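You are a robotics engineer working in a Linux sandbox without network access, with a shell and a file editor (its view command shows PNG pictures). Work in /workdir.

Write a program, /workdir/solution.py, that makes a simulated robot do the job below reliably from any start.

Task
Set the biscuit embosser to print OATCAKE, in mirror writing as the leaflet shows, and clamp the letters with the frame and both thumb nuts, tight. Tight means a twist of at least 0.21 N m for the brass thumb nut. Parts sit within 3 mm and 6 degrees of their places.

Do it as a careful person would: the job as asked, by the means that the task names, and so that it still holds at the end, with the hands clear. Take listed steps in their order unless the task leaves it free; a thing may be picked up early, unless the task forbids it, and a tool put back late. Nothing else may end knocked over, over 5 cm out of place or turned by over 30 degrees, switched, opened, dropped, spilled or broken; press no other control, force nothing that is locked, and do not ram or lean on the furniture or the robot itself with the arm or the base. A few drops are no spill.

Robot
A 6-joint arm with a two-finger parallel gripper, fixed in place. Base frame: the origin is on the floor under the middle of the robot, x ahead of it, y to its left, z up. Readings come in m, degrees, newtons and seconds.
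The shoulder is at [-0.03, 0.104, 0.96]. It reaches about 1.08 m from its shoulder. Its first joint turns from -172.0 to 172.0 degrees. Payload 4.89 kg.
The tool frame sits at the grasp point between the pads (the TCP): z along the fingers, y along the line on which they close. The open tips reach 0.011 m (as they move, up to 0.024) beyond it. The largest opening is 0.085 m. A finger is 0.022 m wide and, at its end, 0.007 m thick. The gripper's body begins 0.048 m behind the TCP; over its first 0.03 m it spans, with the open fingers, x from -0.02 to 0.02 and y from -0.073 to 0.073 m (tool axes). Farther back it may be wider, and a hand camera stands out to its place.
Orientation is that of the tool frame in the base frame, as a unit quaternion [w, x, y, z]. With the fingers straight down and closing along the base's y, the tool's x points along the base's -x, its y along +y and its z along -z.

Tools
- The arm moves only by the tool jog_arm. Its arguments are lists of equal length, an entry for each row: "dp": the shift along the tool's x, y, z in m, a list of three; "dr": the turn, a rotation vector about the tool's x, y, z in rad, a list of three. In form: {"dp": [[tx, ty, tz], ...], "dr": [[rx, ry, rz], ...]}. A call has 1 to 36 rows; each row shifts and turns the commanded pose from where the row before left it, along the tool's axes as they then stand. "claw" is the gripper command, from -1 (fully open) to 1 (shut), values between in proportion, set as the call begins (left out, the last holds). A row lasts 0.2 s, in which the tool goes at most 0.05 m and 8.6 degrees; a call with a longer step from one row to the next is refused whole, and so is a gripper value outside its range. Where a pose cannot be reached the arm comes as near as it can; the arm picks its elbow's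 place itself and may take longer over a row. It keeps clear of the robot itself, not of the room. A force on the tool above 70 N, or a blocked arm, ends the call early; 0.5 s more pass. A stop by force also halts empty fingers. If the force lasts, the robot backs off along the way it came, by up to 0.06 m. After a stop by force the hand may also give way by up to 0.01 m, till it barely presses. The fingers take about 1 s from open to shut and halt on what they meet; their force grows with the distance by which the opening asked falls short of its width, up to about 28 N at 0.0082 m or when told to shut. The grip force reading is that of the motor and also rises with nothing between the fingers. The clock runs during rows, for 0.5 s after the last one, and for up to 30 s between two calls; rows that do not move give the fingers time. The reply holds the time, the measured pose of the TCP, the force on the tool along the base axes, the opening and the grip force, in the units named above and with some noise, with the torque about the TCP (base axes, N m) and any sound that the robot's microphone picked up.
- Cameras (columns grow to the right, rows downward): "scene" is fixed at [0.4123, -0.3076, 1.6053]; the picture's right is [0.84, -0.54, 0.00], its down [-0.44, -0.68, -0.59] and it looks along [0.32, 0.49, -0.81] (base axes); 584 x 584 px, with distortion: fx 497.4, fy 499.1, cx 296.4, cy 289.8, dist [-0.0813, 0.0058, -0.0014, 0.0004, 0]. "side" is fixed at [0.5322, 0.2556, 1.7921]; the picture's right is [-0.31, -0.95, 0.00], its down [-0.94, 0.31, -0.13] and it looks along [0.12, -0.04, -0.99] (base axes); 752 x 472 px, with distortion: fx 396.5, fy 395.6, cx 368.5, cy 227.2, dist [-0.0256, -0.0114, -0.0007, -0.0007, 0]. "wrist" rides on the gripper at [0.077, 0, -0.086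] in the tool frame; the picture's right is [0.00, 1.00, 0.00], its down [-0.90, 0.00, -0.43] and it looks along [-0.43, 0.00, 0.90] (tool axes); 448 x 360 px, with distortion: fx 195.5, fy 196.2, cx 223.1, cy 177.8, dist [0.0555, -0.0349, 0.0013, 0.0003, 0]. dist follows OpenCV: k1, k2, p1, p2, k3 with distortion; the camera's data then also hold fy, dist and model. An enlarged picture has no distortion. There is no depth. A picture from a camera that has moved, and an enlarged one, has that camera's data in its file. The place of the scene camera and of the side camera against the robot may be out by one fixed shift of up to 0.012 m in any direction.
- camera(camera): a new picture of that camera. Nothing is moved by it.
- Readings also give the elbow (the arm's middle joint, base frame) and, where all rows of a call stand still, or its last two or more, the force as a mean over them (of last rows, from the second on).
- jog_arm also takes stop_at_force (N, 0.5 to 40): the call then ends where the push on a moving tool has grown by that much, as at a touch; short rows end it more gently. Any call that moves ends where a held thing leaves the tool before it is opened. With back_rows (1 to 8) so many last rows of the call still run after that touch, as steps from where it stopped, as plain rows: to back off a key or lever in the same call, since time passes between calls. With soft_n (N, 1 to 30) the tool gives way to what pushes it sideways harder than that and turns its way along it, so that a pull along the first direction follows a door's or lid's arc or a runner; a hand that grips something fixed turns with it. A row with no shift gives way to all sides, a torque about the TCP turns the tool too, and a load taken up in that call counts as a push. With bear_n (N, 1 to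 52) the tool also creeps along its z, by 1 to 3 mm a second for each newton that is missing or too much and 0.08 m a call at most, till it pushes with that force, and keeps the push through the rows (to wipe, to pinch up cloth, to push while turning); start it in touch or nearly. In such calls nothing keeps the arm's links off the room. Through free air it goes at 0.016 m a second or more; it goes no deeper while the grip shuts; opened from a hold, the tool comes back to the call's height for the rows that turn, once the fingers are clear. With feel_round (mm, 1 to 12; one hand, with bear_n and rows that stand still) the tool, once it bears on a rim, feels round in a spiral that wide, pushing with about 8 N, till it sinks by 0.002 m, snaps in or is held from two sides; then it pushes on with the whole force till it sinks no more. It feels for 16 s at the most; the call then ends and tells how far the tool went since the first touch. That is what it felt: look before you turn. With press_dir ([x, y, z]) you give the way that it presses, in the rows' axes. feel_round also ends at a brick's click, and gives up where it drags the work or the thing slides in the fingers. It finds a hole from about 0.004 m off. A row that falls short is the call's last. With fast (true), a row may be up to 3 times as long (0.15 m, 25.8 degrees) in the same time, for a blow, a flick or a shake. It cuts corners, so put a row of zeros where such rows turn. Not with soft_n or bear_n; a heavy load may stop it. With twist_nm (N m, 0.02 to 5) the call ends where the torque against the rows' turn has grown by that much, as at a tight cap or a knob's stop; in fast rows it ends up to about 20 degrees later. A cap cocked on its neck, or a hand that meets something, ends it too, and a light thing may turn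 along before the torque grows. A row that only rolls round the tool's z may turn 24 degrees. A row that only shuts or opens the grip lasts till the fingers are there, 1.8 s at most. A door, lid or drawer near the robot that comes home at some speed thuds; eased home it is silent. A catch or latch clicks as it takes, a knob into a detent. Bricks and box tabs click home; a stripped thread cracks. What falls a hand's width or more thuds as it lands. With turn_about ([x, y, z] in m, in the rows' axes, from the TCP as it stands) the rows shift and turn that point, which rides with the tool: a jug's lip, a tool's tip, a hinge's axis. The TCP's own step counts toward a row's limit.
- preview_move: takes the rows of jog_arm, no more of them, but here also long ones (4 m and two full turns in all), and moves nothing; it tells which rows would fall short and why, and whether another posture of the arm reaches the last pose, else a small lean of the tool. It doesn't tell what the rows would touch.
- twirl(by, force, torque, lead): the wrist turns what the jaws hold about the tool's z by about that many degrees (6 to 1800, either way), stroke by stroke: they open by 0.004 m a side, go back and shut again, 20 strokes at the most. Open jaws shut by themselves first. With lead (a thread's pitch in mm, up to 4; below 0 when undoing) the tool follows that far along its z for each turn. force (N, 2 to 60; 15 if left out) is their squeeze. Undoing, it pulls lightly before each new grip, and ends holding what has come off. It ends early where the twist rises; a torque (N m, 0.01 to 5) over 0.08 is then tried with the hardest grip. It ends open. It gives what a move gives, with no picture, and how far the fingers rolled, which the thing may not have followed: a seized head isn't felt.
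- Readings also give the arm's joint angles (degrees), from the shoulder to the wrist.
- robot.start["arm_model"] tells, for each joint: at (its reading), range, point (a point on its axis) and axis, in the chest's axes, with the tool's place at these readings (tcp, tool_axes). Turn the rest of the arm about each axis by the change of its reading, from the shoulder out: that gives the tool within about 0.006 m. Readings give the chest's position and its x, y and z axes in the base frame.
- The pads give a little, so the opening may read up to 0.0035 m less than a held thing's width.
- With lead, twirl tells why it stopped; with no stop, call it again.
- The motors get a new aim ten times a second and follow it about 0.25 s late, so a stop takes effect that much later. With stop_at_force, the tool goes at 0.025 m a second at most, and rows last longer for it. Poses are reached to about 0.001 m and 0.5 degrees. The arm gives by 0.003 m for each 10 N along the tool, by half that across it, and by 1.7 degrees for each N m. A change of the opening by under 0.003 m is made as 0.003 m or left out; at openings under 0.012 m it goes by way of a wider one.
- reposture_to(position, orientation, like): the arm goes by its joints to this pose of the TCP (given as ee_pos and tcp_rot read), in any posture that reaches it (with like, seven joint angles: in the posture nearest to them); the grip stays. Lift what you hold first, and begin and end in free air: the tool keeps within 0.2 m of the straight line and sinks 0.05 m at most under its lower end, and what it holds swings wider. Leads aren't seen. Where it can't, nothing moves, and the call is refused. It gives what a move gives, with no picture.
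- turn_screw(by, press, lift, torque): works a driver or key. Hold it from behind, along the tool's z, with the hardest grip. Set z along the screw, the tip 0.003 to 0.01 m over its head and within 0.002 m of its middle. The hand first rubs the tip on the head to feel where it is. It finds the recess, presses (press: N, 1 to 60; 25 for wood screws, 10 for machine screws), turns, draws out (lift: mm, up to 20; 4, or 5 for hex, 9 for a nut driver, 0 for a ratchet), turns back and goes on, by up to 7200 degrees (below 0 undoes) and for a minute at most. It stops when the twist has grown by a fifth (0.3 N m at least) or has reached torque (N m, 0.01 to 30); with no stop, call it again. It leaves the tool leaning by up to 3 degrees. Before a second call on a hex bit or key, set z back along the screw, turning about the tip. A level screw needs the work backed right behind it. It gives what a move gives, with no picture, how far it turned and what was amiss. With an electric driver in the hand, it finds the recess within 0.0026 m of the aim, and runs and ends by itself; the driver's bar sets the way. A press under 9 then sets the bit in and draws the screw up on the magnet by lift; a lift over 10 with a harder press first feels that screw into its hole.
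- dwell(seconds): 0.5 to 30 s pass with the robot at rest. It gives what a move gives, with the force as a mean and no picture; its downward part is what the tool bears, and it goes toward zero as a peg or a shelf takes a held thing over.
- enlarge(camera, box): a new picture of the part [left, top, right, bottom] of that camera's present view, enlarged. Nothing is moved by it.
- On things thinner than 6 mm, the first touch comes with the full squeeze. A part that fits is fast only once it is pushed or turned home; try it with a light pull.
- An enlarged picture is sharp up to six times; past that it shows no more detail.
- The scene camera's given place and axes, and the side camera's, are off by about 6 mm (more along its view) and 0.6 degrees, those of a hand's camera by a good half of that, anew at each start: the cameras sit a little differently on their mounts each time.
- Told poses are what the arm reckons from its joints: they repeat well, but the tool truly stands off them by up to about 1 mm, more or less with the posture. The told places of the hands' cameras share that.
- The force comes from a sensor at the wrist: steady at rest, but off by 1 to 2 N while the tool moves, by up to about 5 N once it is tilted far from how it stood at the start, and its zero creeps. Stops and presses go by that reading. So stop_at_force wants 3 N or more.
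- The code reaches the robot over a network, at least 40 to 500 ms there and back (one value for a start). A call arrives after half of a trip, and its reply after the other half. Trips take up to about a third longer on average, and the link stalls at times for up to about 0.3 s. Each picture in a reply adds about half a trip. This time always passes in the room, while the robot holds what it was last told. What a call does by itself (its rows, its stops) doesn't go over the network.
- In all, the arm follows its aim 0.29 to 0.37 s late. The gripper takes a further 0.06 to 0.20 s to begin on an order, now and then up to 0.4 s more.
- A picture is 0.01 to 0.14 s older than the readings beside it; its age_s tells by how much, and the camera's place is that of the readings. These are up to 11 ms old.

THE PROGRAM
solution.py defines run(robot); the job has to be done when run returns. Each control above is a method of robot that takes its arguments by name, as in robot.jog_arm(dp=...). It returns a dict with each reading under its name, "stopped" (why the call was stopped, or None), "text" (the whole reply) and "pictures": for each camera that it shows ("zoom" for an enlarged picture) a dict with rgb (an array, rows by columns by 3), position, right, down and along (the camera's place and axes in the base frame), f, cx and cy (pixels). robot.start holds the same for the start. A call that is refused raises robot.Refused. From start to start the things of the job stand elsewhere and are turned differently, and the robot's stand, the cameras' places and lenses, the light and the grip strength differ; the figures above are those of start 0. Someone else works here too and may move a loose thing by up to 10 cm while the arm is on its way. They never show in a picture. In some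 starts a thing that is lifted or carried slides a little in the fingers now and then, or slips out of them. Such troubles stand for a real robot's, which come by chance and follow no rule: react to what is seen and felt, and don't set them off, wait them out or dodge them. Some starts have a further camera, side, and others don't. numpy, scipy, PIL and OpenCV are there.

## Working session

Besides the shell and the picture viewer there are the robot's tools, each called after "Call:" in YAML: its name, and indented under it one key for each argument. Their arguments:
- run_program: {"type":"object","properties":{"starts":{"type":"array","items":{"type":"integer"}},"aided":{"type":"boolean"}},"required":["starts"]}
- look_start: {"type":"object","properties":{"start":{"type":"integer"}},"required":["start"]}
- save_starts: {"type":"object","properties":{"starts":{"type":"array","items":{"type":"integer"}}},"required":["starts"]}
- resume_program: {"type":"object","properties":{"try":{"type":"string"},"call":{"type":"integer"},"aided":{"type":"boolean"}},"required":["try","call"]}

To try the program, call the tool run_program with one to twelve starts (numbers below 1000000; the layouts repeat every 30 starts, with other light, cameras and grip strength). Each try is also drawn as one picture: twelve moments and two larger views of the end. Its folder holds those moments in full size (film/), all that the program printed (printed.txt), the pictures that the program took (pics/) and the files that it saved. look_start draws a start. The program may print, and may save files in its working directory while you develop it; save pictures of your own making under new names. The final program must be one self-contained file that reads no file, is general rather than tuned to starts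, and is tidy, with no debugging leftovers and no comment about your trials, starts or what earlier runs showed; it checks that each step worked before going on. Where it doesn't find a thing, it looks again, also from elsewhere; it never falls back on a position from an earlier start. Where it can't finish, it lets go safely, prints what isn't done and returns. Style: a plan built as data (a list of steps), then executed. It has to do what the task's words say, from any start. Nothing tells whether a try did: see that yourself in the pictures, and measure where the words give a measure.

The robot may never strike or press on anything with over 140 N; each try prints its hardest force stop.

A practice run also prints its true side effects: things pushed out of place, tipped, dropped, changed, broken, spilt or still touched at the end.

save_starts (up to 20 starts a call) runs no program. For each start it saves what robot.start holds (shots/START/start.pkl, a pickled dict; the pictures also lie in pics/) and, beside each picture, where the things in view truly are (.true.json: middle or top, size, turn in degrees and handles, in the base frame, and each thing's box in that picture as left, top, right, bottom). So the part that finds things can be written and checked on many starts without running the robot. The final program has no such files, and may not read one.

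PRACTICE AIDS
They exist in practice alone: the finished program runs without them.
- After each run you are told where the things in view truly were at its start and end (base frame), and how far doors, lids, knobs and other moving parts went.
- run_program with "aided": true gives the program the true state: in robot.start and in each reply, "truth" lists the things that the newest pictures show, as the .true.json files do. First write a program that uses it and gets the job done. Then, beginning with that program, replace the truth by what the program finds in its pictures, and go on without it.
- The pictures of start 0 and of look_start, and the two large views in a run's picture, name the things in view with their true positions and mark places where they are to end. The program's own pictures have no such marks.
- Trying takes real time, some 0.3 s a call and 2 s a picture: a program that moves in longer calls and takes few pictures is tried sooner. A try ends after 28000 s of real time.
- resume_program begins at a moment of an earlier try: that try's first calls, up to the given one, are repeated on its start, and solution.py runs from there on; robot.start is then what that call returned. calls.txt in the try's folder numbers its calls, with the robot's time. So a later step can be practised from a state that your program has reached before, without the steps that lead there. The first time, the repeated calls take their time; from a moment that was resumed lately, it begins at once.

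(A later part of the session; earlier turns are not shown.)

```bash
cd /workdir && sed -n 1,520p solution.py
```

```text
"""Sets the biscuit embosser to print OATCAKE and clamps the letters.

The wrist camera is calibrated on the spot, and every part is measured by
fitting its known shape to enlarged pictures.  The job is the list of steps
that make_plan() builds; each step is checked before the next one begins.
Lengths are in metres and angles in radians unless a name says otherwise.
"""
from collections import Counter
from dataclasses import dataclass
from functools import lru_cache
from itertools import combinations, islice, product

import cv2
import numpy as np
from scipy.spatial.transform import Rotation

MM = 1e-3
DEG = np.pi / 180
X, Y, Z = np.eye(3)


class Trouble(Exception):
    """An action did not work out; the step may be tried again."""


# ---------------------------------------------------------------- poses

def turn(vector):
    """The 4x4 pose that only turns, by a rotation vector."""
    pose = np.eye(4)
    pose[:3, :3] = cv2.Rodrigues(np.asarray(vector, float))[0]
    return pose


def shift(vector):
    """The 4x4 pose that only shifts."""
    pose = np.eye(4)
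    pose[:3, 3] = vector
    return pose


def with_x(pose, other):
    """The pose, spun about its z till its x axis is as near to the other's as can be."""
    return pose @ turn(Z * yaw_of(inverse(pose) @ other))


def level_pose(origin, yaw):
    return shift(origin) @ turn(Z * yaw)


def upside_down(height_mm):
    """The pose that turns a thing of this height over, on the spot."""
    return shift(Z * height_mm * MM) @ turn(X * np.pi)


def inverse(pose):
    result = np.eye(4)
    result[:3, :3] = pose[:3, :3].T
    result[:3, 3] = -pose[:3, :3].T @ pose[:3, 3]
    return result


def apply(pose, points):
    return np.asarray(points) @ pose[:3, :3].T + pose[:3, 3]


def unit(vectors):
    vectors = np.asarray(vectors, float)
    return vectors / np.maximum(np.linalg.norm(vectors, axis=-1, keepdims=True), 1e-12)


def rotation_vector(pose):
    return Rotation.from_matrix(pose[:3, :3]).as_rotvec()


def gap(a, b):
    """Distance and angle between two poses."""
    step = inverse(a) @ b
    return np.linalg.norm(step[:3, 3]), np.linalg.norm(rotation_vector(step))


def between(a, b, share):
    """The pose that lies this share of the straight way from a to b."""
    step = inverse(a) @ b
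    return a @ shift(share * step[:3, 3]) @ turn(share * rotation_vector(step))


def yaw_of(pose):
    return np.arctan2(pose[1, 0], pose[0, 0])


def tilt_of(pose):
    return np.arccos(np.clip(pose[2, 2], -1, 1))


def heading(angle):
    return np.array([np.cos(angle), np.sin(angle), 0.0])


# ---------------------------------------------------------------- shapes

WHITE, RED, STEEL, GREEN, BRASS, BLUE, HOLE, BLACK = range(8)


class Shape:
    """A rigid body of convex prisms: (outline, bottom, top, colour), in mm."""

    def __init__(self, prisms, spacing=1.5, bevel=0.0):
        self.prisms, self.bevel = prisms, bevel * MM
        normals, offsets, self.first_face, corners, edges = [], [], [], [], []
        for outline, low, high, colour in prisms:
            outline, low, high, count = np.asarray(outline, float) * MM, low * MM, high * MM, len(outline)
            under = np.column_stack([outline, np.full(count, low)])
            over = np.column_stack([outline, np.full(count, high)])
            sides = unit(np.cross(np.roll(under, -1, 0) - under, Z))
            self.first_face.append(len(offsets))
            normals += [*sides, Z, -Z]
            offsets += [*np.sum(sides * under, 1), high, -low]
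            corners += [*under, *over]
            for i in range(count):
                j = (i + 1) % count
                edges += [(over[i], over[j], sides[i], Z, colour),
                          (under[i], under[j], sides[i], -Z, colour),
                          (under[j], over[j], sides[i], sides[j], colour)]
        self.normals, self.offsets, self.corners = np.array(normals), np.array(offsets), np.array(corners)
        self.colours = np.array([prism[3] for prism in prisms])
        self.corner_colours = np.repeat(self.colours, [2 * len(prism[0]) for prism in prisms])
        self.middle = (self.corners.min(0) + self.corners.max(0)) / 2
        self.radius = np.linalg.norm(self.corners - self.middle, axis=1).max()
        self._sample_edges(edges, spacing * MM)

    def _sample_edges(self, edges, spacing):
        rows = []
        for number, (start, end, left, right, colour) in enumerate(edges):
            length = np.linalg.norm(end - start)
            if length < 0.3 * MM:
                continue
            count = max(1, round(length / spacing))
            for share in (np.arange(count) + 0.5) / count:
                rows.append([*(start + share * (end - start)), *((end - start) / length),
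                             *left, *right, colour, number])
        rows = np.array(rows)
        self.edge_points, self.edge_ways = rows[:, 0:3], rows[:, 3:6]
        self.edge_faces = rows[:, 6:9], rows[:, 9:12]
        self.edge_colours, self.edge_numbers = rows[:, 12].astype(int), rows[:, 13].astype(int)

    def distance(self, points):
        """A lower bound on each point's distance from the body; below 0 inside."""
        beyond = points @ self.normals.T - self.offsets
        return np.maximum.reduceat(beyond, self.first_face, axis=1).min(1)

    def cast(self, origin, rays):
        """Range (inf for a miss), colour and face normal where each ray first hits."""
        slope = rays @ self.normals.T
        slope[np.abs(slope) < 1e-9] = 1e-9
        crossing = (self.offsets - self.normals @ origin) / slope
        entering = np.where(slope < 0, crossing, -np.inf)
        enters = np.maximum.reduceat(entering, self.first_face, axis=1)
        leaves = np.minimum.reduceat(np.where(slope > 0, crossing, np.inf), self.first_face, axis=1)
        enters[(enters > leaves) | (enters < 0)] = np.inf
        ranges = enters.min(1)
        return ranges, self.colours[enters.argmin(1)], self.normals[(entering == ranges[:, None]).argmax(1)]


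def box(xs, ys, zs, colour):
    (x0, x1), (y0, y1) = sorted(xs), sorted(ys)
    return [(x0, y0), (x1, y0), (x1, y1), (x0, y1)], min(zs), max(zs), colour


def disc(x, radius, zs, colour, sides=16):
    angles = np.arange(sides) * 2 * np.pi / sides
    return np.column_stack([x + radius * np.cos(angles), radius * np.sin(angles)]), *zs, colour


def stroke(start, end):
    """One raised bar of a letter."""
    way = unit(np.subtract(end, start))
    side = 1.4 * np.array([-way[1], way[0]])
    start, end = start - 0.75 * way, end + 0.75 * way
    return [start - side, end - side, end + side, start + side], 28, 31, RED


# The mirrored letters as lines on a block's face, in mm, with y towards the letter's top.
GLYPHS = {
    "O": [[(-3.1, 9.1), (3.1, 9.1), (6.9, 4.5), (6.9, -4.5), (3.1, -9.1), (-3.1, -9.1), (-6.9, -4.5),
           (-6.9, 4.5), (-3.1, 9.1)]],
    "A": [[(-6.9, -9.1), (0, 9.1), (6.9, -9.1)], [(-4.4, -3.2), (4.4, -3.2)]],
    "T": [[(-7, 9.1), (7, 9.1)], [(0, 9.1), (0, -9.1)]],
    "C": [[(-6.9, 5.2), (-3.3, 9.1), (3.3, 9.1), (6.9, 4.5), (6.9, -4.5), (3.3, -9.1), (-3.3, -9.1),
           (-6.9, -5.2)]],
    "K": [[(6.2, 9.1), (6.2, -9.1)], [(6.2, -1.5), (-6.3, 9.1)], [(1.7, 2.8), (-6.9, -9.1)]],
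    "E": [[(-6.3, 9.1), (6.2, 9.1), (6.2, -9.1), (-6.3, -9.1)], [(6.2, 0), (-3.6, 0)]],
    "L": [[(5.5, 9.1), (5.5, -9.1), (-6.3, -9.1)]],
    "R": [[(6.2, -9.1), (6.2, 9.1), (-3.5, 9.1), (-6.2, 6.2), (-6.2, 2.3), (-3.6, 0), (6.2, 0)],
          [(-0.4, 0), (-6.6, -9.1)]],
}
POCKET_PITCH, POCKET_FLOOR, POCKET_RIM = 26.0, 12.0, 20.0
STUD_X, STUD_TOP = 112.0, 48.0
FOOT_HEIGHT, BLOCK_HEIGHT, FRAME_THICKNESS, NUT_HEIGHT = 10.0, 31.0, 6.0, 16.0
BOARD = 390.0, 170.0, 10.0    # half length, half width, thickness
REST_Y, REST_HEIGHT = -110.0, 14.0    # the frame's rests on the board
WORD = "OATCAKE"
PARTS = [*WORD, "frame", "nut", "nut"]


def block_prisms(lines):
    body = [box((-11, 11), (-18, 18), (0, FOOT_HEIGHT), WHITE), box((-11, 11), (-13, 13), (FOOT_HEIGHT, 28), WHITE)]
    return body + [stroke(*pair) for line in lines for pair in zip(line, line[1:])]


def bed_prisms():
    walls = POCKET_FLOOR, POCKET_RIM
    prisms = [box((-130, 130), (-30, 30), (0, POCKET_FLOOR), STEEL)]
    for sign in (-1, 1):
        prisms += [box((-130, 130), (sign * 18.8, sign * 30), walls, STEEL),
                   box((sign * 89.6, sign * 130), (-18.8, 18.8), walls, STEEL),
                   disc(sign * STUD_X, 4, (POCKET_RIM, STUD_TOP), STEEL)]
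    for x in (np.arange(6) - 2.5) * POCKET_PITCH:
        prisms.append(box((x - 1.4, x + 1.4), (-18.8, 18.8), walls, STEEL))
    return prisms


def frame_prisms():
    prisms = []
    for sign in (-1, 1):
        prisms += [box((-92, 92), (sign * 14, sign * 26), (0, FRAME_THICKNESS), GREEN),
                   box((sign * 92, sign * 128), (-26, 26), (0, FRAME_THICKNESS), GREEN),
                   disc(sign * STUD_X, 5, (FRAME_THICKNESS, FRAME_THICKNESS + 0.02), HOLE)]
    return prisms


SHAPES = {letter: Shape(block_prisms(lines), 1.0, 0.5) for letter, lines in GLYPHS.items()}
SHAPES.update(
    blank=Shape(block_prisms([]), 1.0, 0.5),
    bed=Shape(bed_prisms(), 2.0, 0.5),
    frame=Shape(frame_prisms(), 2.0, 0.3),
    nut=Shape([disc(0, 15.08, (5, NUT_HEIGHT), BRASS, 12), disc(0, 8, (0, 5), BRASS),
               disc(0, 4.3, (NUT_HEIGHT, NUT_HEIGHT + 0.02), HOLE), disc(0, 4.3, (-0.02, 0), HOLE)], 1.0),
    stud=Shape([disc(0, 4, (-18, 0), STEEL)], 1.0, 0.8),
    lump=Shape([disc(0, 24, (0, 34), WHITE, 8)], 5.0),
    rests=Shape([box((x - 6, x + 6), (REST_Y - 36, REST_Y + 36), (0, REST_HEIGHT), BLUE) for x in (-100, 100)], 4.0),
    board=Shape([box((-BOARD[0], BOARD[0]), (-BOARD[1], BOARD[1]), (-BOARD[2], 0), BLUE)], 8.0, 2.0),
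    table=Shape([box((-900, 900), (-600, 600), (-100, -BOARD[2]), WHITE),
                 box((-900, -560), (-600, 600), (-100, 90), WHITE),
                 box((560, 900), (-600, 600), (-100, 90), WHITE)], 200.0),
    leaflet=Shape([box((-250, 250), (0, 120), (-20, 345), WHITE)], 20.0))


@dataclass(eq=False)
class Thing:
    """A body and its pose in the base frame.  Every part's origin is under its middle."""
    kind: str
    pose: np.ndarray
    seat: np.ndarray = None    # its pose on the bed, once it is fitted
    twist: float = 0.0         # how tight a nut has been turned, in N m

    @property
    def shape(self):
        return SHAPES[self.kind]

    @property
    def body(self):
        return self.shape, self.pose

    @property
    def middle(self):
        return apply(self.pose, self.shape.middle)

    @property
    def corners(self):
        return apply(self.pose, self.shape.corners)


def tip_reach(opening):
    """How far the finger tips stand beyond the TCP; the fingers swing on links."""
    return np.sqrt(0.0571 ** 2 - (opening / 2 - 0.0049) ** 2) - 0.0325


@lru_cache(maxsize=None)
def hand_shape(opening_mm):
    """The gripper and its camera in the tool frame."""
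    half, tip = opening_mm / 2, tip_reach(opening_mm * MM) / MM
    prisms = [box((-20, 20), (-42, 42), (-100, -48), BLACK), disc(0, 42, (-190, -95), BLACK, 8),
              box((64, 90), (-14, 14), (-105, -80), BLACK), box((38, 101), (-14, 14), (-130, -92), BLACK),
              box((-56, -20), (-22, 22), (-130, -84), BLACK)]
    for sign in (-1, 1):
        prisms += [box((-11, 11), (sign * half, sign * (half + 7)), (tip - 38, tip), BLACK),
                   box((-8, 8), (sign * (half + 7), sign * (half + 14)), (tip - 38, tip - 4), BLACK),
                   box((-18, 18), (sign * half, sign * (half + 35)), (tip - 62, tip - 38), BLACK),
                   box((-20, 20), (sign * 20, sign * 73), (-105, tip - 62), BLACK)]
    return Shape(prisms, 5.0)


# ---------------------------------------------------------------- pictures

class Lens:
    """What is known about a camera beyond what its pictures tell."""

    def __init__(self):
        self.mount = np.eye(4)
        self.gains = np.ones(3, np.float32)

    def balance(self, view):
        """Takes the pale table top, which fills much of a wide view, as grey."""
        pixels = view.rgb.reshape(-1, 3)
        brightness = pixels.sum(1)
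        low, high = np.percentile(brightness, (60, 85))
        self.gains = np.float32(190 / np.median(pixels[(brightness >= low) & (brightness <= high)], axis=0))


def camera_pose(picture):
    pose = shift(picture["position"])
    axes = np.column_stack([picture[axis] for axis in ("right", "down", "along")])
    pose[:3, :3] = Rotation.from_matrix(axes).as_matrix()
    return pose


class View:
    """An enlarged picture, its camera's reckoned pose, and the hand (shape, pose) that was in its way."""

    def __init__(self, picture, told, lens, hand):
        self.told, self.lens, self.hand = told, lens, [hand]
        self.f, self.centre = picture["f"], np.array([picture["cx"], picture["cy"]])
        self.rgb = cv2.GaussianBlur(np.asarray(picture["rgb"], np.float32), (0, 0), 0.8)
        self.size = np.array(self.rgb.shape[1::-1])

    @property
    def pose(self):
        return self.told @ self.lens.mount

    @property
    def origin(self):
        return self.pose[:3, 3]

    def project(self, points):
        local = apply(inverse(self.pose), points)
        return self.centre + self.f * local[..., :2] / np.maximum(local[..., 2:], 1e-6)

    def rays(self, pixels):
        flat = (np.asarray(pixels, float) - self.centre) / self.f
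        return unit(np.concatenate([flat, np.ones_like(flat[..., :1])], -1) @ self.pose[:3, :3].T)

    def on_level(self, pixels, z):
        rays = self.rays(pixels)
        return self.origin + rays * (z - self.origin[2]) / rays[..., 2:]

    def pixel_size(self, points):
        return apply(inverse(self.pose), points)[..., 2] / self.f

    def inside(self, pixels, margin=0):
        return np.all((pixels >= margin) & (pixels <= self.size - 1 - margin), axis=-1)

    def shows(self, points, margin=0):
        """Which of the points lie in the picture and not behind the hand."""
        points = np.atleast_2d(points)
        ranges = cast(self.hand, self.origin, unit(points - self.origin))[0]
        return self.inside(self.project(points), margin) & (ranges > np.linalg.norm(points - self.origin, axis=1))

    def mask(self, colour):
        r, g, b = np.moveaxis(self.rgb * self.lens.gains + 4, -1, 0)
        warm, yellow = r / g, g / b
        return {RED: (warm > 1.42) & (yellow < 1.35) & (r > g + 15),
                BRASS: (yellow > 1.42) & (warm > 1.0) & (warm < 1.8) & (g > b + 10),
                GREEN: (warm < 0.88) & (yellow > 1.0),
                BLUE: (warm < 0.9) & (yellow < 0.9)}[colour]

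    def covered(self, clouds, margin):
        """The pixels within the hulls of the point clouds, or within a margin (m) round them."""
        mask = np.zeros(self.rgb.shape[:2], np.uint8)
        for points in clouds:
            if len(points) and self.pixel_size(points).min() > 0.02 / self.f:
                hull = cv2.convexHull(np.int32(np.round(self.project(points))))
                cv2.fillConvexPoly(mask, hull, 1)
                cv2.polylines(mask, [hull], True, 1, 1 + int(2 * margin / self.pixel_size(points).mean()))
        return mask > 0


def sample(image, pixels):
    """The image at fractional pixels, given as a grid (rows, columns, 2)."""
    return cv2.remap(np.asarray(image, np.float32), np.asarray(pixels, np.float32), None, cv2.INTER_LINEAR)


def cast(bodies, origin, rays):
    """Range, colour and normal of each ray's first hit among bodies (shape, pose)."""
    ranges, colours, normals = np.full(len(rays), np.inf), np.full(len(rays), -1), np.zeros((len(rays), 3))
    for shape, pose in bodies:
        towards = apply(pose, shape.middle) - origin
        near = np.nonzero(np.linalg.norm(np.cross(rays, towards), axis=1) < shape.radius)[0]
        if len(near):
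            hit, colour, normal = shape.cast(apply(inverse(pose), origin), rays[near] @ pose[:3, :3])
            first = hit < ranges[near]
            near = near[first]
            ranges[near], colours[near], normals[near] = hit[first], colour[first], normal[first] @ pose[:3, :3].T
    return ranges, colours, normals


# ---------------------------------------------------------------- fitting a shape to pictures

# The mix of r, g and b that rises on entering a patch of each colour.
COLOUR_STEP = {RED: (0.9, -0.9, 0.0), GREEN: (-0.5, 1.5, -1.0)}


class Outline:
    """The points on a body's edges that one view ought to show."""

    def __init__(self, view, shape, pose, others):
        self.view = view
        points = apply(pose, shape.edge_points)
        pixel = np.median(view.pixel_size(points))
        rays = unit(points - view.origin)
        across = np.cross(rays, shape.edge_ways @ pose[:3, :3].T)
        kept = np.nonzero(view.inside(view.project(points), 4) & (np.linalg.norm(across, axis=1) > 0.3))[0]
        hidden = cast([(shape, pose), *others, *view.hand], view.origin, rays[kept])[0]
        kept = kept[hidden > np.linalg.norm(points[kept] - view.origin, axis=1) - 0.15 * MM]
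        points, across, own = points[kept], unit(across[kept]), shape.edge_colours[kept]

        step = across * max(0.4 * MM, 1.5 * pixel)
        (range_a, colour_a, normal_a), (range_b, colour_b, normal_b) = (
            cast([(shape, pose)], view.origin, unit(points + sign * step - view.origin)) for sign in (1, -1))
        border = (colour_a != colour_b) & ((colour_a == own) | (colour_b == own))
        jump = np.abs(np.minimum(range_a, 9) - np.minimum(range_b, 9)) > 4 * MM
        fold = (colour_a == own) & (colour_b == own) & (jump | (np.sum(normal_a * normal_b, 1) < 0.7))
        coloured = np.isin(own, list(COLOUR_STEP))
        useful = (border & ((own != WHITE) | ((colour_a != RED) & (colour_b != RED)))) | (fold & ~coloured)
        for sign in (4, -4):
            beside = unit(points + sign * step - view.origin)
            useful &= cast(view.hand, view.origin, beside)[0] > np.linalg.norm(points - view.origin, axis=1)

        local = across @ pose[:3, :3]
        left, right = (faces[kept] for faces in shape.edge_faces)
        outward = local * np.sign(np.sum(local * (left + right), 1))[:, None]
        grazing = (np.sum(outward * left, 1) > 0) & (np.sum(outward * right, 1) > 0)
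        rounding = np.where(grazing[:, None], outward, unit(left + right)) - (left + right)
        rounding[np.sum(left * right, 1) > 0.5] = 0
        self.points = (shape.edge_points[kept] + shape.bevel * rounding)[useful]
        self.across = (local * np.where(colour_b == own, -1, 1)[:, None])[useful]
        self.colours, self.numbers = own[useful], shape.edge_numbers[kept][useful]
        self.weights = np.where(coloured, 1.0, np.where(border, 0.6, 0.25))[useful]

    def search(self, pose, reach, slip=(0, 0)):
        """Looks across each edge, up to reach (m) to either side, for the step that shows it."""
        view, points = self.view, apply(pose, self.points)
        pixels = view.project(points)
        self.normals = unit(view.project(points + 1e-4 * self.across @ pose[:3, :3].T) - pixels)
        pixels = pixels + slip
        span = max(2.5, reach / np.median(view.pixel_size(points)))
        offsets = np.linspace(-span, span, 2 * int(min(span * 1.5, 30)) + 1)
        lines = pixels[:, None] + offsets[:, None] * self.normals[:, None]
        step = max(0.75, offsets[1] - offsets[0]) * self.normals[:, None]
        rise = (sample(view.rgb, lines + step) - sample(view.rgb, lines - step)) * view.lens.gains
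        smooth, count = rise.copy(), np.ones(len(rise))
        for by in (-1, 1):
            same = np.roll(self.numbers, by) == self.numbers
            smooth[same] += np.roll(rise, by, 0)[same]
            count += same
        smooth /= count[:, None, None]
        strength = np.linalg.norm(smooth, axis=2) / 1.7
        for colour, mix in COLOUR_STEP.items():
            strength[self.colours == colour] = np.maximum(smooth[self.colours == colour] @ np.float32(mix), 0)
        strength[~view.inside(lines, 2)] = 0
        peaks = (strength[:, 1:-1] >= strength[:, :-2]) & (strength[:, 1:-1] > strength[:, 2:])
        appeal = peaks * np.sqrt(strength[:, 1:-1]) * np.exp(-(offsets[1:-1] / span) ** 2)
        best, rows = appeal.argmax(1) + 1, np.arange(len(points))
        before, top, after = (strength[rows, best + i] for i in (-1, 0, 1))
        vertex = np.clip(0.5 * (before - after) / np.minimum(before - 2 * top + after, -1e-6), -0.5, 0.5)
        self.found = pixels + (offsets[best] + vertex * (offsets[1] - offsets[0]))[:, None] * self.normals
        light = np.clip((sample(view.rgb, lines) * view.lens.gains).max((1, 2)) / 110, 0.4, 1)
        self.trust = (appeal.max(1) > 0) * np.clip((top / light - 2.0) / 6.0, 0, 1)

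    def residuals(self, pose, slip=(0, 0)):
        """Misfit in pixels, and its slopes for a twist of the body and of the camera."""
        view, points = self.view, apply(pose, self.points)
        local = apply(inverse(view.pose), points)
        misfit = np.sum((view.project(points) + slip - self.found) * self.normals, 1)
        depth = -np.sum(self.normals * local[:, :2], 1) / local[:, 2]
        slope = np.column_stack([self.normals, depth]) * view.f / local[:, 2:]
        in_body = slope @ view.pose[:3, :3].T @ pose[:3, :3]
        return (misfit, np.hstack([in_body, np.cross(self.points, in_body)]),
                -np.hstack([slope, np.cross(local, slope)]))


# How far a fit may stray from its guess: shifts along, then turns about, the body's x, y and z.
FREE = (0.02, 0.02, 0.02, 0.5, 0.5, 0.5)
LEVEL = (0.02, 0.02, 0.02, 1e-6, 1e-6, 0.5)
SLIDING = (0.02, 0.02, 1e-7, 1e-6, 1e-6, 0.5)
MOUNT_PLAY = (3 * MM,) * 3 + (0.5 * DEG,) * 3
POSE_SCATTER = 0.15 * MM


def twist_of(pose):
    return np.concatenate([pose[:3, 3], rotation_vector(pose)])


def fit(shape, guess, views, others=(), play=FREE, reaches=(3, 1.5, 0.8, 0.5), with_mount=False):
    """Moves a shape onto its edges in the views, searching as far as each of reaches (mm) in turn.

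    Returns the pose and the share of its edges that were found there.  The
    mount of the views' camera may be fitted as well.
    """
    pose, lens, slips = guess.copy(), views[0].lens, np.zeros((len(views), 2))
    scatter = [POSE_SCATTER / view.pixel_size(apply(guess, shape.middle)) for view in views]
    stiffness = np.concatenate([play, MOUNT_PLAY if with_mount else [1e-9] * 6, np.repeat(scatter, 2)]) ** -2.0
    outlines = []
    for stage, reach in enumerate(reaches):
        if stage == 0 or reaches[stage - 1] > 1:
            outlines = [(i, Outline(view, shape, pose, others)) for i, view in enumerate(views)]
            outlines = [(i, outline) for i, outline in outlines if len(outline.points) >= 8]
        if not outlines:
            return guess, 0.0
        for _ in range(2):
            for i, outline in outlines:
                outline.search(pose, reach * MM, slips[i])
            for _ in range(3):
                strayed = np.concatenate([twist_of(inverse(guess) @ pose), twist_of(lens.mount) * with_mount,
                                          slips.ravel()])
                normal, pull = np.diag(stiffness), stiffness * strayed
                for i, outline in outlines:
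                    misfit, body, camera = outline.residuals(pose, slips[i])
                    slopes = np.zeros((len(misfit), len(stiffness)))
                    slopes[:, :12] = np.hstack([body, camera])
```

```bash
cd /workdir && sed -n 520,1000p solution.py
```

```text
                    slopes[:, :12] = np.hstack([body, camera])
                    slopes[:, 12 + 2 * i:14 + 2 * i] = outline.normals
                    scale = max(0.7, 0.3 * reach * MM / POSE_SCATTER * scatter[i])
                    weights = outline.weights * outline.trust / (1 + (misfit / scale) ** 2) / scale ** 2 / 4
                    normal += slopes.T @ (slopes * weights[:, None])
                    pull += slopes.T @ (weights * misfit)
                size = np.sqrt(np.diag(normal))
                step = -np.linalg.solve(normal / np.outer(size, size), pull / size) / size
                pose = pose @ shift(step[:3]) @ turn(step[3:6])
                if with_mount:
                    lens.mount = lens.mount @ shift(step[6:9]) @ turn(step[9:12])
                slips += step[12:].reshape(-1, 2)
    found = total = 0.0
    for i, outline in outlines:
        allowed = max(1.0, 0.3 * MM / POSE_SCATTER * scatter[i])
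        close = np.abs(outline.residuals(pose, slips[i])[0]) < allowed
        found += np.sum(outline.weights * outline.trust * close)
        total += np.sum(outline.weights)
    return pose, found / total


# ---------------------------------------------------------------- the arm

FINGERS_DOWN = np.diag([-1.0, 1.0, -1.0, 1.0])
STILL = np.eye(4)
WIDEST = 0.085
SIGHT = 12 * DEG    # from the tool's axis to the middle of the camera's free view


def tool_pose(reply):
    pose = shift(reply["ee_pos"])
    pose[:3, :3] = Rotation.from_quat(np.roll(reply["tcp_rot"], -1)).as_matrix()
    return pose


class Linkage:
    """The arm's geometry: a turret, two links in an upright plane and an offset wrist."""

    def __init__(self, start):
        model = start["arm_model"]
        points, side = np.array(model["point"]) + start["chest position"], np.array(model["axis"][1])
        self.shoulder = points[0]
        self.links = [np.linalg.norm(np.cross(points[i] - points[j], side)) for i, j in ((3, 1), (4, 3))]
        self.offset = (points[5] - points[0]) @ side
        self.knuckle = (points[5] - points[6]) @ model["axis"][5]
        self.hand = (points[6] - points[5]) @ model["axis"][6] + np.linalg.norm(
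            np.add(model["tcp"], start["chest position"]) - points[6])
        self.roll_limit = (model["range"][6][1] - 6) * DEG

    def solve(self, pose):
        """The turret's angle, the last joint's angle, the reach to spare and the wrist's three centres."""
        last = apply(pose, -self.hand * Z)
        out = last - self.shoulder
        turret = np.arctan2(out[1], out[0]) - np.arcsin(self.offset / max(np.hypot(*out[:2]), self.offset))
        side = heading(turret + np.pi / 2)
        axis = unit(np.cross(side, pose[:3, 2]))
        middle = last + self.knuckle * axis
        first = middle - self.offset * side
        roll = np.arctan2(np.cross(axis, pose[:3, 0]) @ pose[:3, 2], axis @ pose[:3, 0])
        return turret, roll, sum(self.links) - np.linalg.norm(first - self.shoulder), np.array([first, middle, last])

    def reaches(self, pose, spare=0.006, roll_spare=0.0):
        _, roll, left, _ = self.solve(pose)
        return left > spare and abs(roll) < self.roll_limit - roll_spare

    def outward(self, point):
        return unit((point - self.shoulder) * (1, 1, 0))

    def split(self, pose):
        """A tool orientation as a lean (rotation vector) and a yaw that the last joint can unwind to."""
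        lean = np.cross(-Z, pose[:3, 2])
        lean = unit(lean) * np.arctan2(np.linalg.norm(lean), -pose[2, 2])
        yaw = yaw_of(turn(-lean) @ pose @ FINGERS_DOWN)
        turret, roll, _, _ = self.solve(pose)
        return lean, yaw + 2 * np.pi * np.round((turret - roll - yaw) / (2 * np.pi))

    def swing(self, start, end, share):
        """A pose on the way from start to end that keeps within the last joint's range."""
        (lean_a, yaw_a), (lean_b, yaw_b) = self.split(start), self.split(end)
        return (shift(start[:3, 3] + share * (end[:3, 3] - start[:3, 3])) @ turn(lean_a + share * (lean_b - lean_a))
                @ turn(Z * (yaw_a + share * (yaw_b - yaw_a))) @ FINGERS_DOWN)


class Arm:
    """Turns poses into rows of jog_arm and takes the wrist camera's pictures."""

    def __init__(self, robot):
        self.robot, self.linkage, self.lens = robot, Linkage(robot.start), Lens()
        self.read(robot.start)
        self.aim = self.pose
        picture = robot.start["pictures"]["wrist"]
        self.camera = inverse(self.pose) @ camera_pose(picture)
        self.f, self.centre = picture["f"], np.array([picture["cx"], picture["cy"]])
        self.picture_size = np.array(picture["rgb"].shape[1::-1])

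    def read(self, reply):
        self.pose, self.opening, self.grip_force = tool_pose(reply), reply["gripper_width"], reply["gripper_force"]
        self.force, self.torque = np.array(reply["wrist_force"]), np.array(reply["ft_torque"])
        return reply

    def rows(self, steps, **options):
        """Runs rows given as relative poses; returns why they ended early, if they did."""
        for first in range(0, len(steps), 36):
            dp, dr = np.hsplit(np.array([twist_of(step) for step in steps[first:first + 36]]), 2)
            reply = self.read(self.robot.jog_arm(dp=dp.tolist(), dr=dr.tolist(), **options))
            if reply["stopped"] or "bear_n" in options:
                self.aim = self.pose
                return reply["stopped"]
            for row in zip(dp, dr):
                self.aim = self.aim @ shift(row[0]) @ turn(row[1])
        return None

    def move(self, *poses, stride=0.04, rest=False, **options):
        """Goes through the poses in straight lines.  After a rest, in free air, the next move starts afresh."""
        way = [self.aim]
        for pose in poses:
            start = way[-1]
            distance, angle = gap(start, pose)
            count = int(max(distance / stride, angle / (8 * DEG))) + 1
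            way += [between(start, pose, (i + 1) / count) for i in range(count)]
        stopped = self.rows([inverse(a) @ b for a, b in zip(way, way[1:])] + [STILL] * 2 * rest, **options)
        if rest and not stopped:
            self.aim = self.pose
        return stopped

    def settle(self, pose):
        """Goes to a pose in free air and corrects what the arm's play leaves over."""
        for _ in range(3):
            self.move(pose, rest=True)
            distance, angle = gap(self.pose, pose)
            if distance < 0.35 * MM and angle < 0.2 * DEG:
                return

    def roll(self, angle, pace, **options):
        """Gives the fingers time for their order, then rolls about the tool's axis by pace for each row."""
        count = int(abs(angle) / pace) + 1
        return self.rows([STILL] + [turn(Z * angle / count)] * count, **options)

    def set_opening(self, opening):
        self.rows([STILL], claw=claw_for(opening))

    def look(self, points=None):
        """An enlarged picture of the points, or else of all that the wrist camera sees."""
        low, size = np.zeros(2), self.picture_size
        if points is not None:
            local = apply(inverse(self.pose @ self.camera @ self.lens.mount), points)
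            pixels = np.clip(self.centre + self.f * local[:, :2] / np.maximum(local[:, 2:], 0.01), 0, size)
            span = size * np.clip((np.ptp(pixels, axis=0) / size).max(), 1 / 6, 1)
            low, size = np.clip((pixels.min(0) + pixels.max(0) - span) / 2, 0, size - span), span
        edges = [int(round(edge)) for edge in (*low, *(low + size))]
        picture = self.robot.enlarge(camera="wrist", box=edges)["pictures"]["zoom"]
        # The picture's own place may be out by a shift; the TCP's is the one that the fingers go by.
        told = camera_pose(picture)
        told[:3, 3] = self.pose[:3, 3] - told[:3, :3] @ inverse(self.camera)[:3, 3]
        return View(picture, told, self.lens, (hand_shape(round(self.opening / MM)), self.pose))

    def viewpoint(self, point, ray, distance, yaw):
        """The tool pose from which the camera sees the point along the ray, clear of the fingers."""
        tool = turn(Z * yaw) @ FINGERS_DOWN
        sight = tool[:3, :3] @ [-np.sin(SIGHT), 0, np.cos(SIGHT)]
        tool = turn(unit(np.cross(sight, ray)) * np.arccos(np.clip(sight @ ray, -1, 1))) @ tool
        return shift(point - distance * ray - (tool @ self.camera)[:3, 3]) @ tool


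def claw_for(opening):
    return float(np.clip(1 - 2 * opening / WIDEST, -1, 1))


# ---------------------------------------------------------------- finding things

MAP_CELL = 2 * MM


def patches(mask, least, bridge=0):
    """The pixels (column, row) of each patch of the mask, largest first; small gaps are bridged."""
    grown = cv2.dilate(mask.astype(np.uint8), np.ones((2 * bridge + 1,) * 2, np.uint8))
    labels = cv2.connectedComponents(grown)[1] * mask
    sizes = np.bincount(labels.ravel())[1:]
    return [np.argwhere(labels == i + 1)[:, ::-1] for i in np.argsort(-sizes) if sizes[i] >= least]


def oblong(points):
    """Pose, length and width of the least rectangle round level points; its x points to the right."""
    middle, sides, angle = cv2.minAreaRect(np.float32(points[:, :2] / MM))
    yaw = angle * DEG + (np.pi / 2 if sides[1] > sides[0] else 0)
    return level_pose([middle[0] * MM, middle[1] * MM, points[0, 2]], yaw % np.pi - np.pi), max(sides), min(sides)


def find_board(view):
    """The board's known size tells its height."""
    for pixels in patches(view.mask(BLUE), 1500):
        if not view.inside(pixels, 2).all():
            continue
        _, length, width = oblong(view.on_level(pixels, view.origin[2] - 1))
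        if abs(width / length * BOARD[0] / BOARD[1] - 1) < 0.15:
            guess = oblong(view.on_level(pixels, view.origin[2] - 2 * BOARD[0] / length))[0]
            pose, score = fit(SHAPES["board"], guess, [view], play=LEVEL, reaches=(12, 6, 3))
            if score > 0.4:
                return pose
    return None


def top_view(views, masks, board, height):
    """A map of the masks at a height over the board, and each of its cells in the board's frame."""
    steps = np.arange(-260, 260) * MAP_CELL
    cells = np.stack([*np.meshgrid(steps, steps), np.full((len(steps),) * 2, height)], -1)
    pixels = [view.project(apply(board, cells)) for view in views]
    seen = sum(view.inside(where) for view, where in zip(views, pixels))
    return sum(sample(mask, where) for mask, where in zip(masks, pixels)) / np.maximum(seen, 1), cells


def find_frame(views, board, height=REST_HEIGHT):
    """A level guess at the frame's pose, if it lies about this high (mm) over the board."""
    green, cells = top_view(views, [view.mask(GREEN) for view in views], board, (height + FRAME_THICKNESS) * MM)
    near = (abs(cells[..., 0]) < (BOARD[0] + 60) * MM) & (cells[..., 1] < BOARD[1] * MM)
    for patch in patches((green > 0.4) & near, 500, 3):
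        guess, length, width = oblong(apply(board, cells[patch[:, 1], patch[:, 0]]))
        if abs(length - 256) < 30 and width < 80:
            return guess @ shift(-Z * FRAME_THICKNESS * MM)
    return None


def calibrate(lens, guess, views):
    """Fits the camera's mount and the frame together, from several first guesses; gives the frame's pose."""
    reaches = (20, 12, 12, 7, 7, 4, 2, 1, 0.6)
    for play in (LEVEL, FREE):
        results = []
        for way in (0 * X, X, -X, Y, -Y, Z, -Z):
            lens.mount = shift(7 * MM * way)
            pose, score = fit(SHAPES["frame"], guess, views, (), play, reaches, with_mount=True)
            results.append((score, pose, lens.mount))
        score, pose, lens.mount = max(results, key=lambda result: result[0])
        if score > 0.8:
            return pose
    lens.mount = np.eye(4)
    return None


def find_bed(views, board):
    """The bed is where a bar of its size covers most of what is neither board nor frame."""
    other, cells = top_view(views, [~(view.mask(BLUE) | view.mask(GREEN)) for view in views], board, 0.018)
    other[(abs(cells[..., :2]) > (np.array(BOARD[:2]) - 5) * MM).any(-1)] = 0
    best, found = 0.5, None
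    for angle in np.arange(-90, 90, 1.5) * DEG:
        points = apply(turn(Z * angle), cells)
        cover = sample(other, (points - cells[0, 0])[..., :2] / MAP_CELL)
        merit = 2 * cv2.blur(cover, (130, 30)) - 1.25 * cv2.blur(cover, (140, 42))
        if merit.max() > best:
            best, found = merit.max(), board @ level_pose(points.reshape(-1, 3)[merit.argmax()] * (1, 1, 0), angle)
    return found


# A nut's flats may stand at any angle, and the bed's many parallel edges are easily taken for one another.
FIRST_TRIES = {"nut": [turn(Z * angle * DEG) for angle in (0, 10, 20)],
               "bed": [shift(np.array(by) * MM) for by in (0 * X, -3 * X, 3 * X, -2 * Y, 2 * Y)]}


def fit_thing(kind, guess, views, others, play, reaches=(3, 1.5, 0.8, 0.5)):
    """As fit(), but the best of a few tries where one could mislead; the first has the benefit of the doubt."""
    results = [fit(SHAPES[kind], guess @ step, views, others, play, reaches)
               for step in FIRST_TRIES.get(kind, [np.eye(4)])]
    return max(results, key=lambda result: result[1] + 0.05 * (result is results[0]))


def orientations(tilts, spins):
    """Rotations whose z axes spread evenly over the tilts, each spun about its z (all in degrees)."""
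    poses = [turn(heading(side) * tilt * DEG) for tilt in tilts
             for side in np.linspace(0, 2 * np.pi, max(1, round(22 * np.sin(tilt * DEG))), endpoint=False)]
    return np.array([pose @ turn(Z * spin * DEG) for pose in poses for spin in spins])


def into_outlines(corners, rotations, sightings, ground=None):
    """Shifts each rotation of the corners so that their hull fills the sighted patches (view, pixels).

    Returns the poses and their misfits.  With a ground, the origins lie on that level.
    """
    normals, offsets = [], []
    for (view, pixels), angle in product(sightings, np.arange(12) * np.pi / 6):
        way = heading(angle)[:2]
        extreme = pixels[(pixels @ way).argmax()] + 0.5 * way
        normals.append(unit(np.cross(*view.rays([extreme + (-way[1], way[0]), extreme]))))
        offsets.append(normals[-1] @ view.origin)
    normals = np.array(normals)
    room = offsets - (normals @ rotations[:, :3, :3] @ corners.T).max(2)
    poses = rotations.copy()
    if ground is None:
        poses[:, :3, 3] = room @ np.linalg.pinv(normals).T
    else:
        poses[:, :2, 3] = (room - ground * normals[:, 2]) @ np.linalg.pinv(normals[:, :2]).T
        poses[:, 2, 3] = ground
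    return poses, np.abs(room - poses[:, :3, 3] @ normals.T).mean(1)


def likeness(letter, poses, sightings):
    """For each pose, how well the letter's strokes agree with the red in the views."""
    face = np.array(list(product(np.linspace(-9, 9, 13), np.linspace(-12, 12, 17), [29.5]))) * MM
    ink = (SHAPES[letter].distance(face) < 0.3 * MM).astype(float)
    points = face @ np.swapaxes(poses[:, :3, :3], 1, 2) + poses[:, None, :3, 3]
    total = 0
    for view, _ in sightings:
        red = sample(view.mask(RED), view.project(points))
        facing = np.sum(unit(view.origin - poses[:, :3, 3]) * poses[:, :3, 2], 1) > 0.15
        total += facing * (red @ (ink - ink.mean())) / (red.std(1) + 0.05) / (ink.std() * len(ink))
    return total / len(sightings)


def guesses_for(colour, sightings, ground):
    """The likeliest (kind, pose) for patches of a colour: level on the ground, or else in any pose."""
    tilts = [0] if ground is not None else range(0, 181, 15)
    if colour == RED:
        rotations = orientations([tilt for tilt in tilts if tilt < 130], range(0, 360, 10))
        sightings, ranked = sorted(sightings, key=lambda sighting: -len(sighting[1]))[:2], []
        for letter in GLYPHS:
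            poses = into_outlines(SHAPES[letter].corners[16:], rotations, sightings, ground)[0]
            merit = likeness(letter, poses, sightings)
            ranked += [(merit[i], letter, poses[i]) for i in np.argsort(-merit)[:1 if len(tilts) == 1 else 3]]
        return [entry[1:] for entry in sorted(ranked, key=lambda entry: -entry[0])[:3 if len(tilts) == 1 else 8]]
    kind, spins = ("nut", [0]) if colour == BRASS else ("blank", range(0, 180, 15))
    subsets = [sightings] if len(sightings) < 3 else list(combinations(sightings, len(sightings) - 1))
    guesses = []
    for band in [tilts] if len(tilts) == 1 else (tilts[:2], tilts[2:-2], tilts[-2:]):
        tries = [into_outlines(SHAPES[kind].corners, orientations(band, spins), subset, ground) for subset in subsets]
        poses, misfits = map(np.concatenate, zip(*tries))
        guesses += [(kind, pose) for pose in poses[np.argsort(misfits)[:4]]]
    if kind == "nut" and ground is not None:
        guesses.append((kind, guesses[0][1] @ upside_down(NUT_HEIGHT)))
    return guesses


def identify(colour, sightings, views, others, ground=None, hints=()):
    """The thing that best explains the sighted patches, and its score."""
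    def merit(result):
        kind, pose, score = result
        return score + (likeness(kind, pose[None], sightings)[0] if colour == RED else 0)

    play = FREE if ground is None else SLIDING
    guesses = guesses_for(colour, sightings, ground) + [(hint.kind, hint.pose) for hint in hints]
    kind, pose, score = max(((kind, *fit_thing(kind, guess, views, others, play)) for kind, guess in guesses),
                            key=merit)
    return Thing(kind, pose), score


# ---------------------------------------------------------------- the bench and what is in the way

CRUISE = 0.060        # above the board, clear of the studs and the nuts on them
FRAME_SWAY = 0.018    # more for the frame, whose ends may dip
FRAME_SEAT = shift(Z * (POCKET_FLOOR + FOOT_HEIGHT) * MM)


def pocket_seat(place):
    """The seat of the word's letter at that place; the word runs from right to left."""
    return shift(np.array([((len(WORD) - 1) / 2 - place) * POCKET_PITCH, 0, POCKET_FLOOR]) * MM)


def nut_seat(side):
    return FRAME_SEAT @ shift(np.array([side * STUD_X, 0, FRAME_THICKNESS]) * MM)


def is_upright(thing):
    return tilt_of(thing.pose) < 0.1 * DEG


def spins_of(kind):
    """The turns about its z that leave a part looking the same."""
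    return [turn(Z * angle * DEG) for angle in range(0, 360, {"nut": 15, "frame": 180, "O": 180}.get(kind, 360))]


def separation(a, b, enough=0.02):
    """The distance between two bodies (shape, pose), as far as it is under enough."""
    least = enough
    for (shape, pose), (other, other_pose) in ((a, b), (b, a)):
        points = apply(inverse(other_pose) @ pose, shape.edge_points)
        points = points[((points > other.corners.min(0) - enough) & (points < other.corners.max(0) + enough)).all(1)]
        if len(points):
            least = min(least, other.distance(points).min())
    return least


def farthest_move(shape, a, b):
    """How far, along any axis, a corner of the shape moves between two poses."""
    return np.abs(apply(a - b, shape.corners)).max()


def lowest(bodies):
    return min(apply(pose, shape.corners)[:, 2].min() for shape, pose in bodies)


def square(point, half):
    return point + np.array(list(product((-half, half), (-half, half), [0])))


class Bench:
    """The board, the things on and round it, and the room that they leave."""

    def __init__(self, board, linkage):
        self.board, self.linkage, self.things = Thing("board", board), linkage, []

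    @property
    def level(self):
        return self.board.pose[2, 3]

    @property
    def fixtures(self):
        """The leaflet leans back from the board's far edge."""
        board = self.board.pose
        leaflet = board @ shift(Y * BOARD[1] * MM) @ turn(-X * 37 * DEG)
        return [self.board, Thing("table", board), Thing("rests", board), Thing("leaflet", leaflet)]

    @property
    def frame_place(self):
        """The frame's pose on its rests."""
        return self.board.pose @ shift(np.array([0, REST_Y, REST_HEIGHT]) * MM)

    @property
    def bed(self):
        return self.one("bed")

    def one(self, kind):
        return next((thing for thing in self.things if thing.kind == kind), None)

    def fitted(self, kinds=PARTS):
        return [thing for thing in self.things if thing.seat is not None and thing.kind in kinds]

    def loose_parts(self):
        return [thing for thing in self.things if thing.seat is None and thing.kind in PARTS + ["blank"]]

    def at_seat(self, kind, seat):
        return next((thing for thing in self.fitted([kind]) if np.hypot(*(thing.seat - seat)[:2, 3]) < 0.01), None)

    def adopt(self, thing):
        """Counts a part as fitted if it lies on a seat of its own, or is a nut on a stud."""
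        pose = inverse(self.bed.pose) @ thing.pose
        if thing.kind == "nut":
            seat = nut_seat(np.sign(pose[0, 3]))
            aside, rise = np.hypot(*(pose - seat)[:2, 3]), pose[2, 3] - seat[2, 3]
            if aside < 5 * MM and -4 * MM < rise < STUD_TOP * MM - seat[2, 3] and tilt_of(pose) < 15 * DEG:
                thing.seat = shift(Z * rise) @ seat
            return
        seats = [pocket_seat(place) for place, letter in enumerate(WORD) if letter == thing.kind]
        for seat, spin in product([FRAME_SEAT] if thing.kind == "frame" else seats, spins_of(thing.kind)):
            if farthest_move(thing.shape, pose, seat @ spin) < 3.5 * MM:
                thing.seat = seat @ spin

    def assembly(self):
        """The bed with the letters and the frame that are fitted on it as one shape, and the bodies round it."""
        parts, prisms = self.fitted([*WORD, "frame"]), list(self.bed.shape.prisms)
        for part in parts:
            turned, offset = part.seat[:2, :2].T, part.seat[:3, 3] / MM
            prisms += [(outline @ turned + offset[:2], low + offset[2], high + offset[2], colour)
                       for outline, low, high, colour in part.shape.prisms]
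        return Shape(prisms, 2.0, 0.5), self.bodies(self.bed, *parts)

    def missing(self):
        """The kinds of things that the job needs and that have not been found; a blank may be any letter."""
        found = Counter(thing.kind for thing in self.things)
        lacking = list((Counter(PARTS + ["bed"]) - found).elements())
        letters = [kind for kind in lacking if kind in GLYPHS]
        return [kind for kind in lacking if kind not in GLYPHS] + letters[found["blank"]:]

    def bodies(self, *left_out):
        return [thing.body for thing in self.things if thing not in left_out]

    def put_bed(self, pose):
        self.bed.pose = pose
        for thing in self.fitted():
            thing.pose = pose @ thing.seat

    def inset(self, points):
        """How far inside the board's edge the points lie."""
        return (np.multiply(BOARD[:2], MM) - abs(apply(inverse(self.board.pose), points)[..., :2])).min(-1)

    def ground_at(self, point):
        return self.level - (BOARD[2] * MM if self.inset(point) < 0 else 0)

    def in_work_area(self, point):
        """On the table round the board, but not on the leaflet with its printed parts."""
        x, y, _ = apply(inverse(self.board.pose), point) / MM
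        return abs(x) < BOARD[0] + 110 and -BOARD[1] - 170 < y < BOARD[1] + (0 if abs(x) < 240 else 100)

    def room(self, body, *left_out):
        """The body's distance from the nearest thing or fixture."""
```

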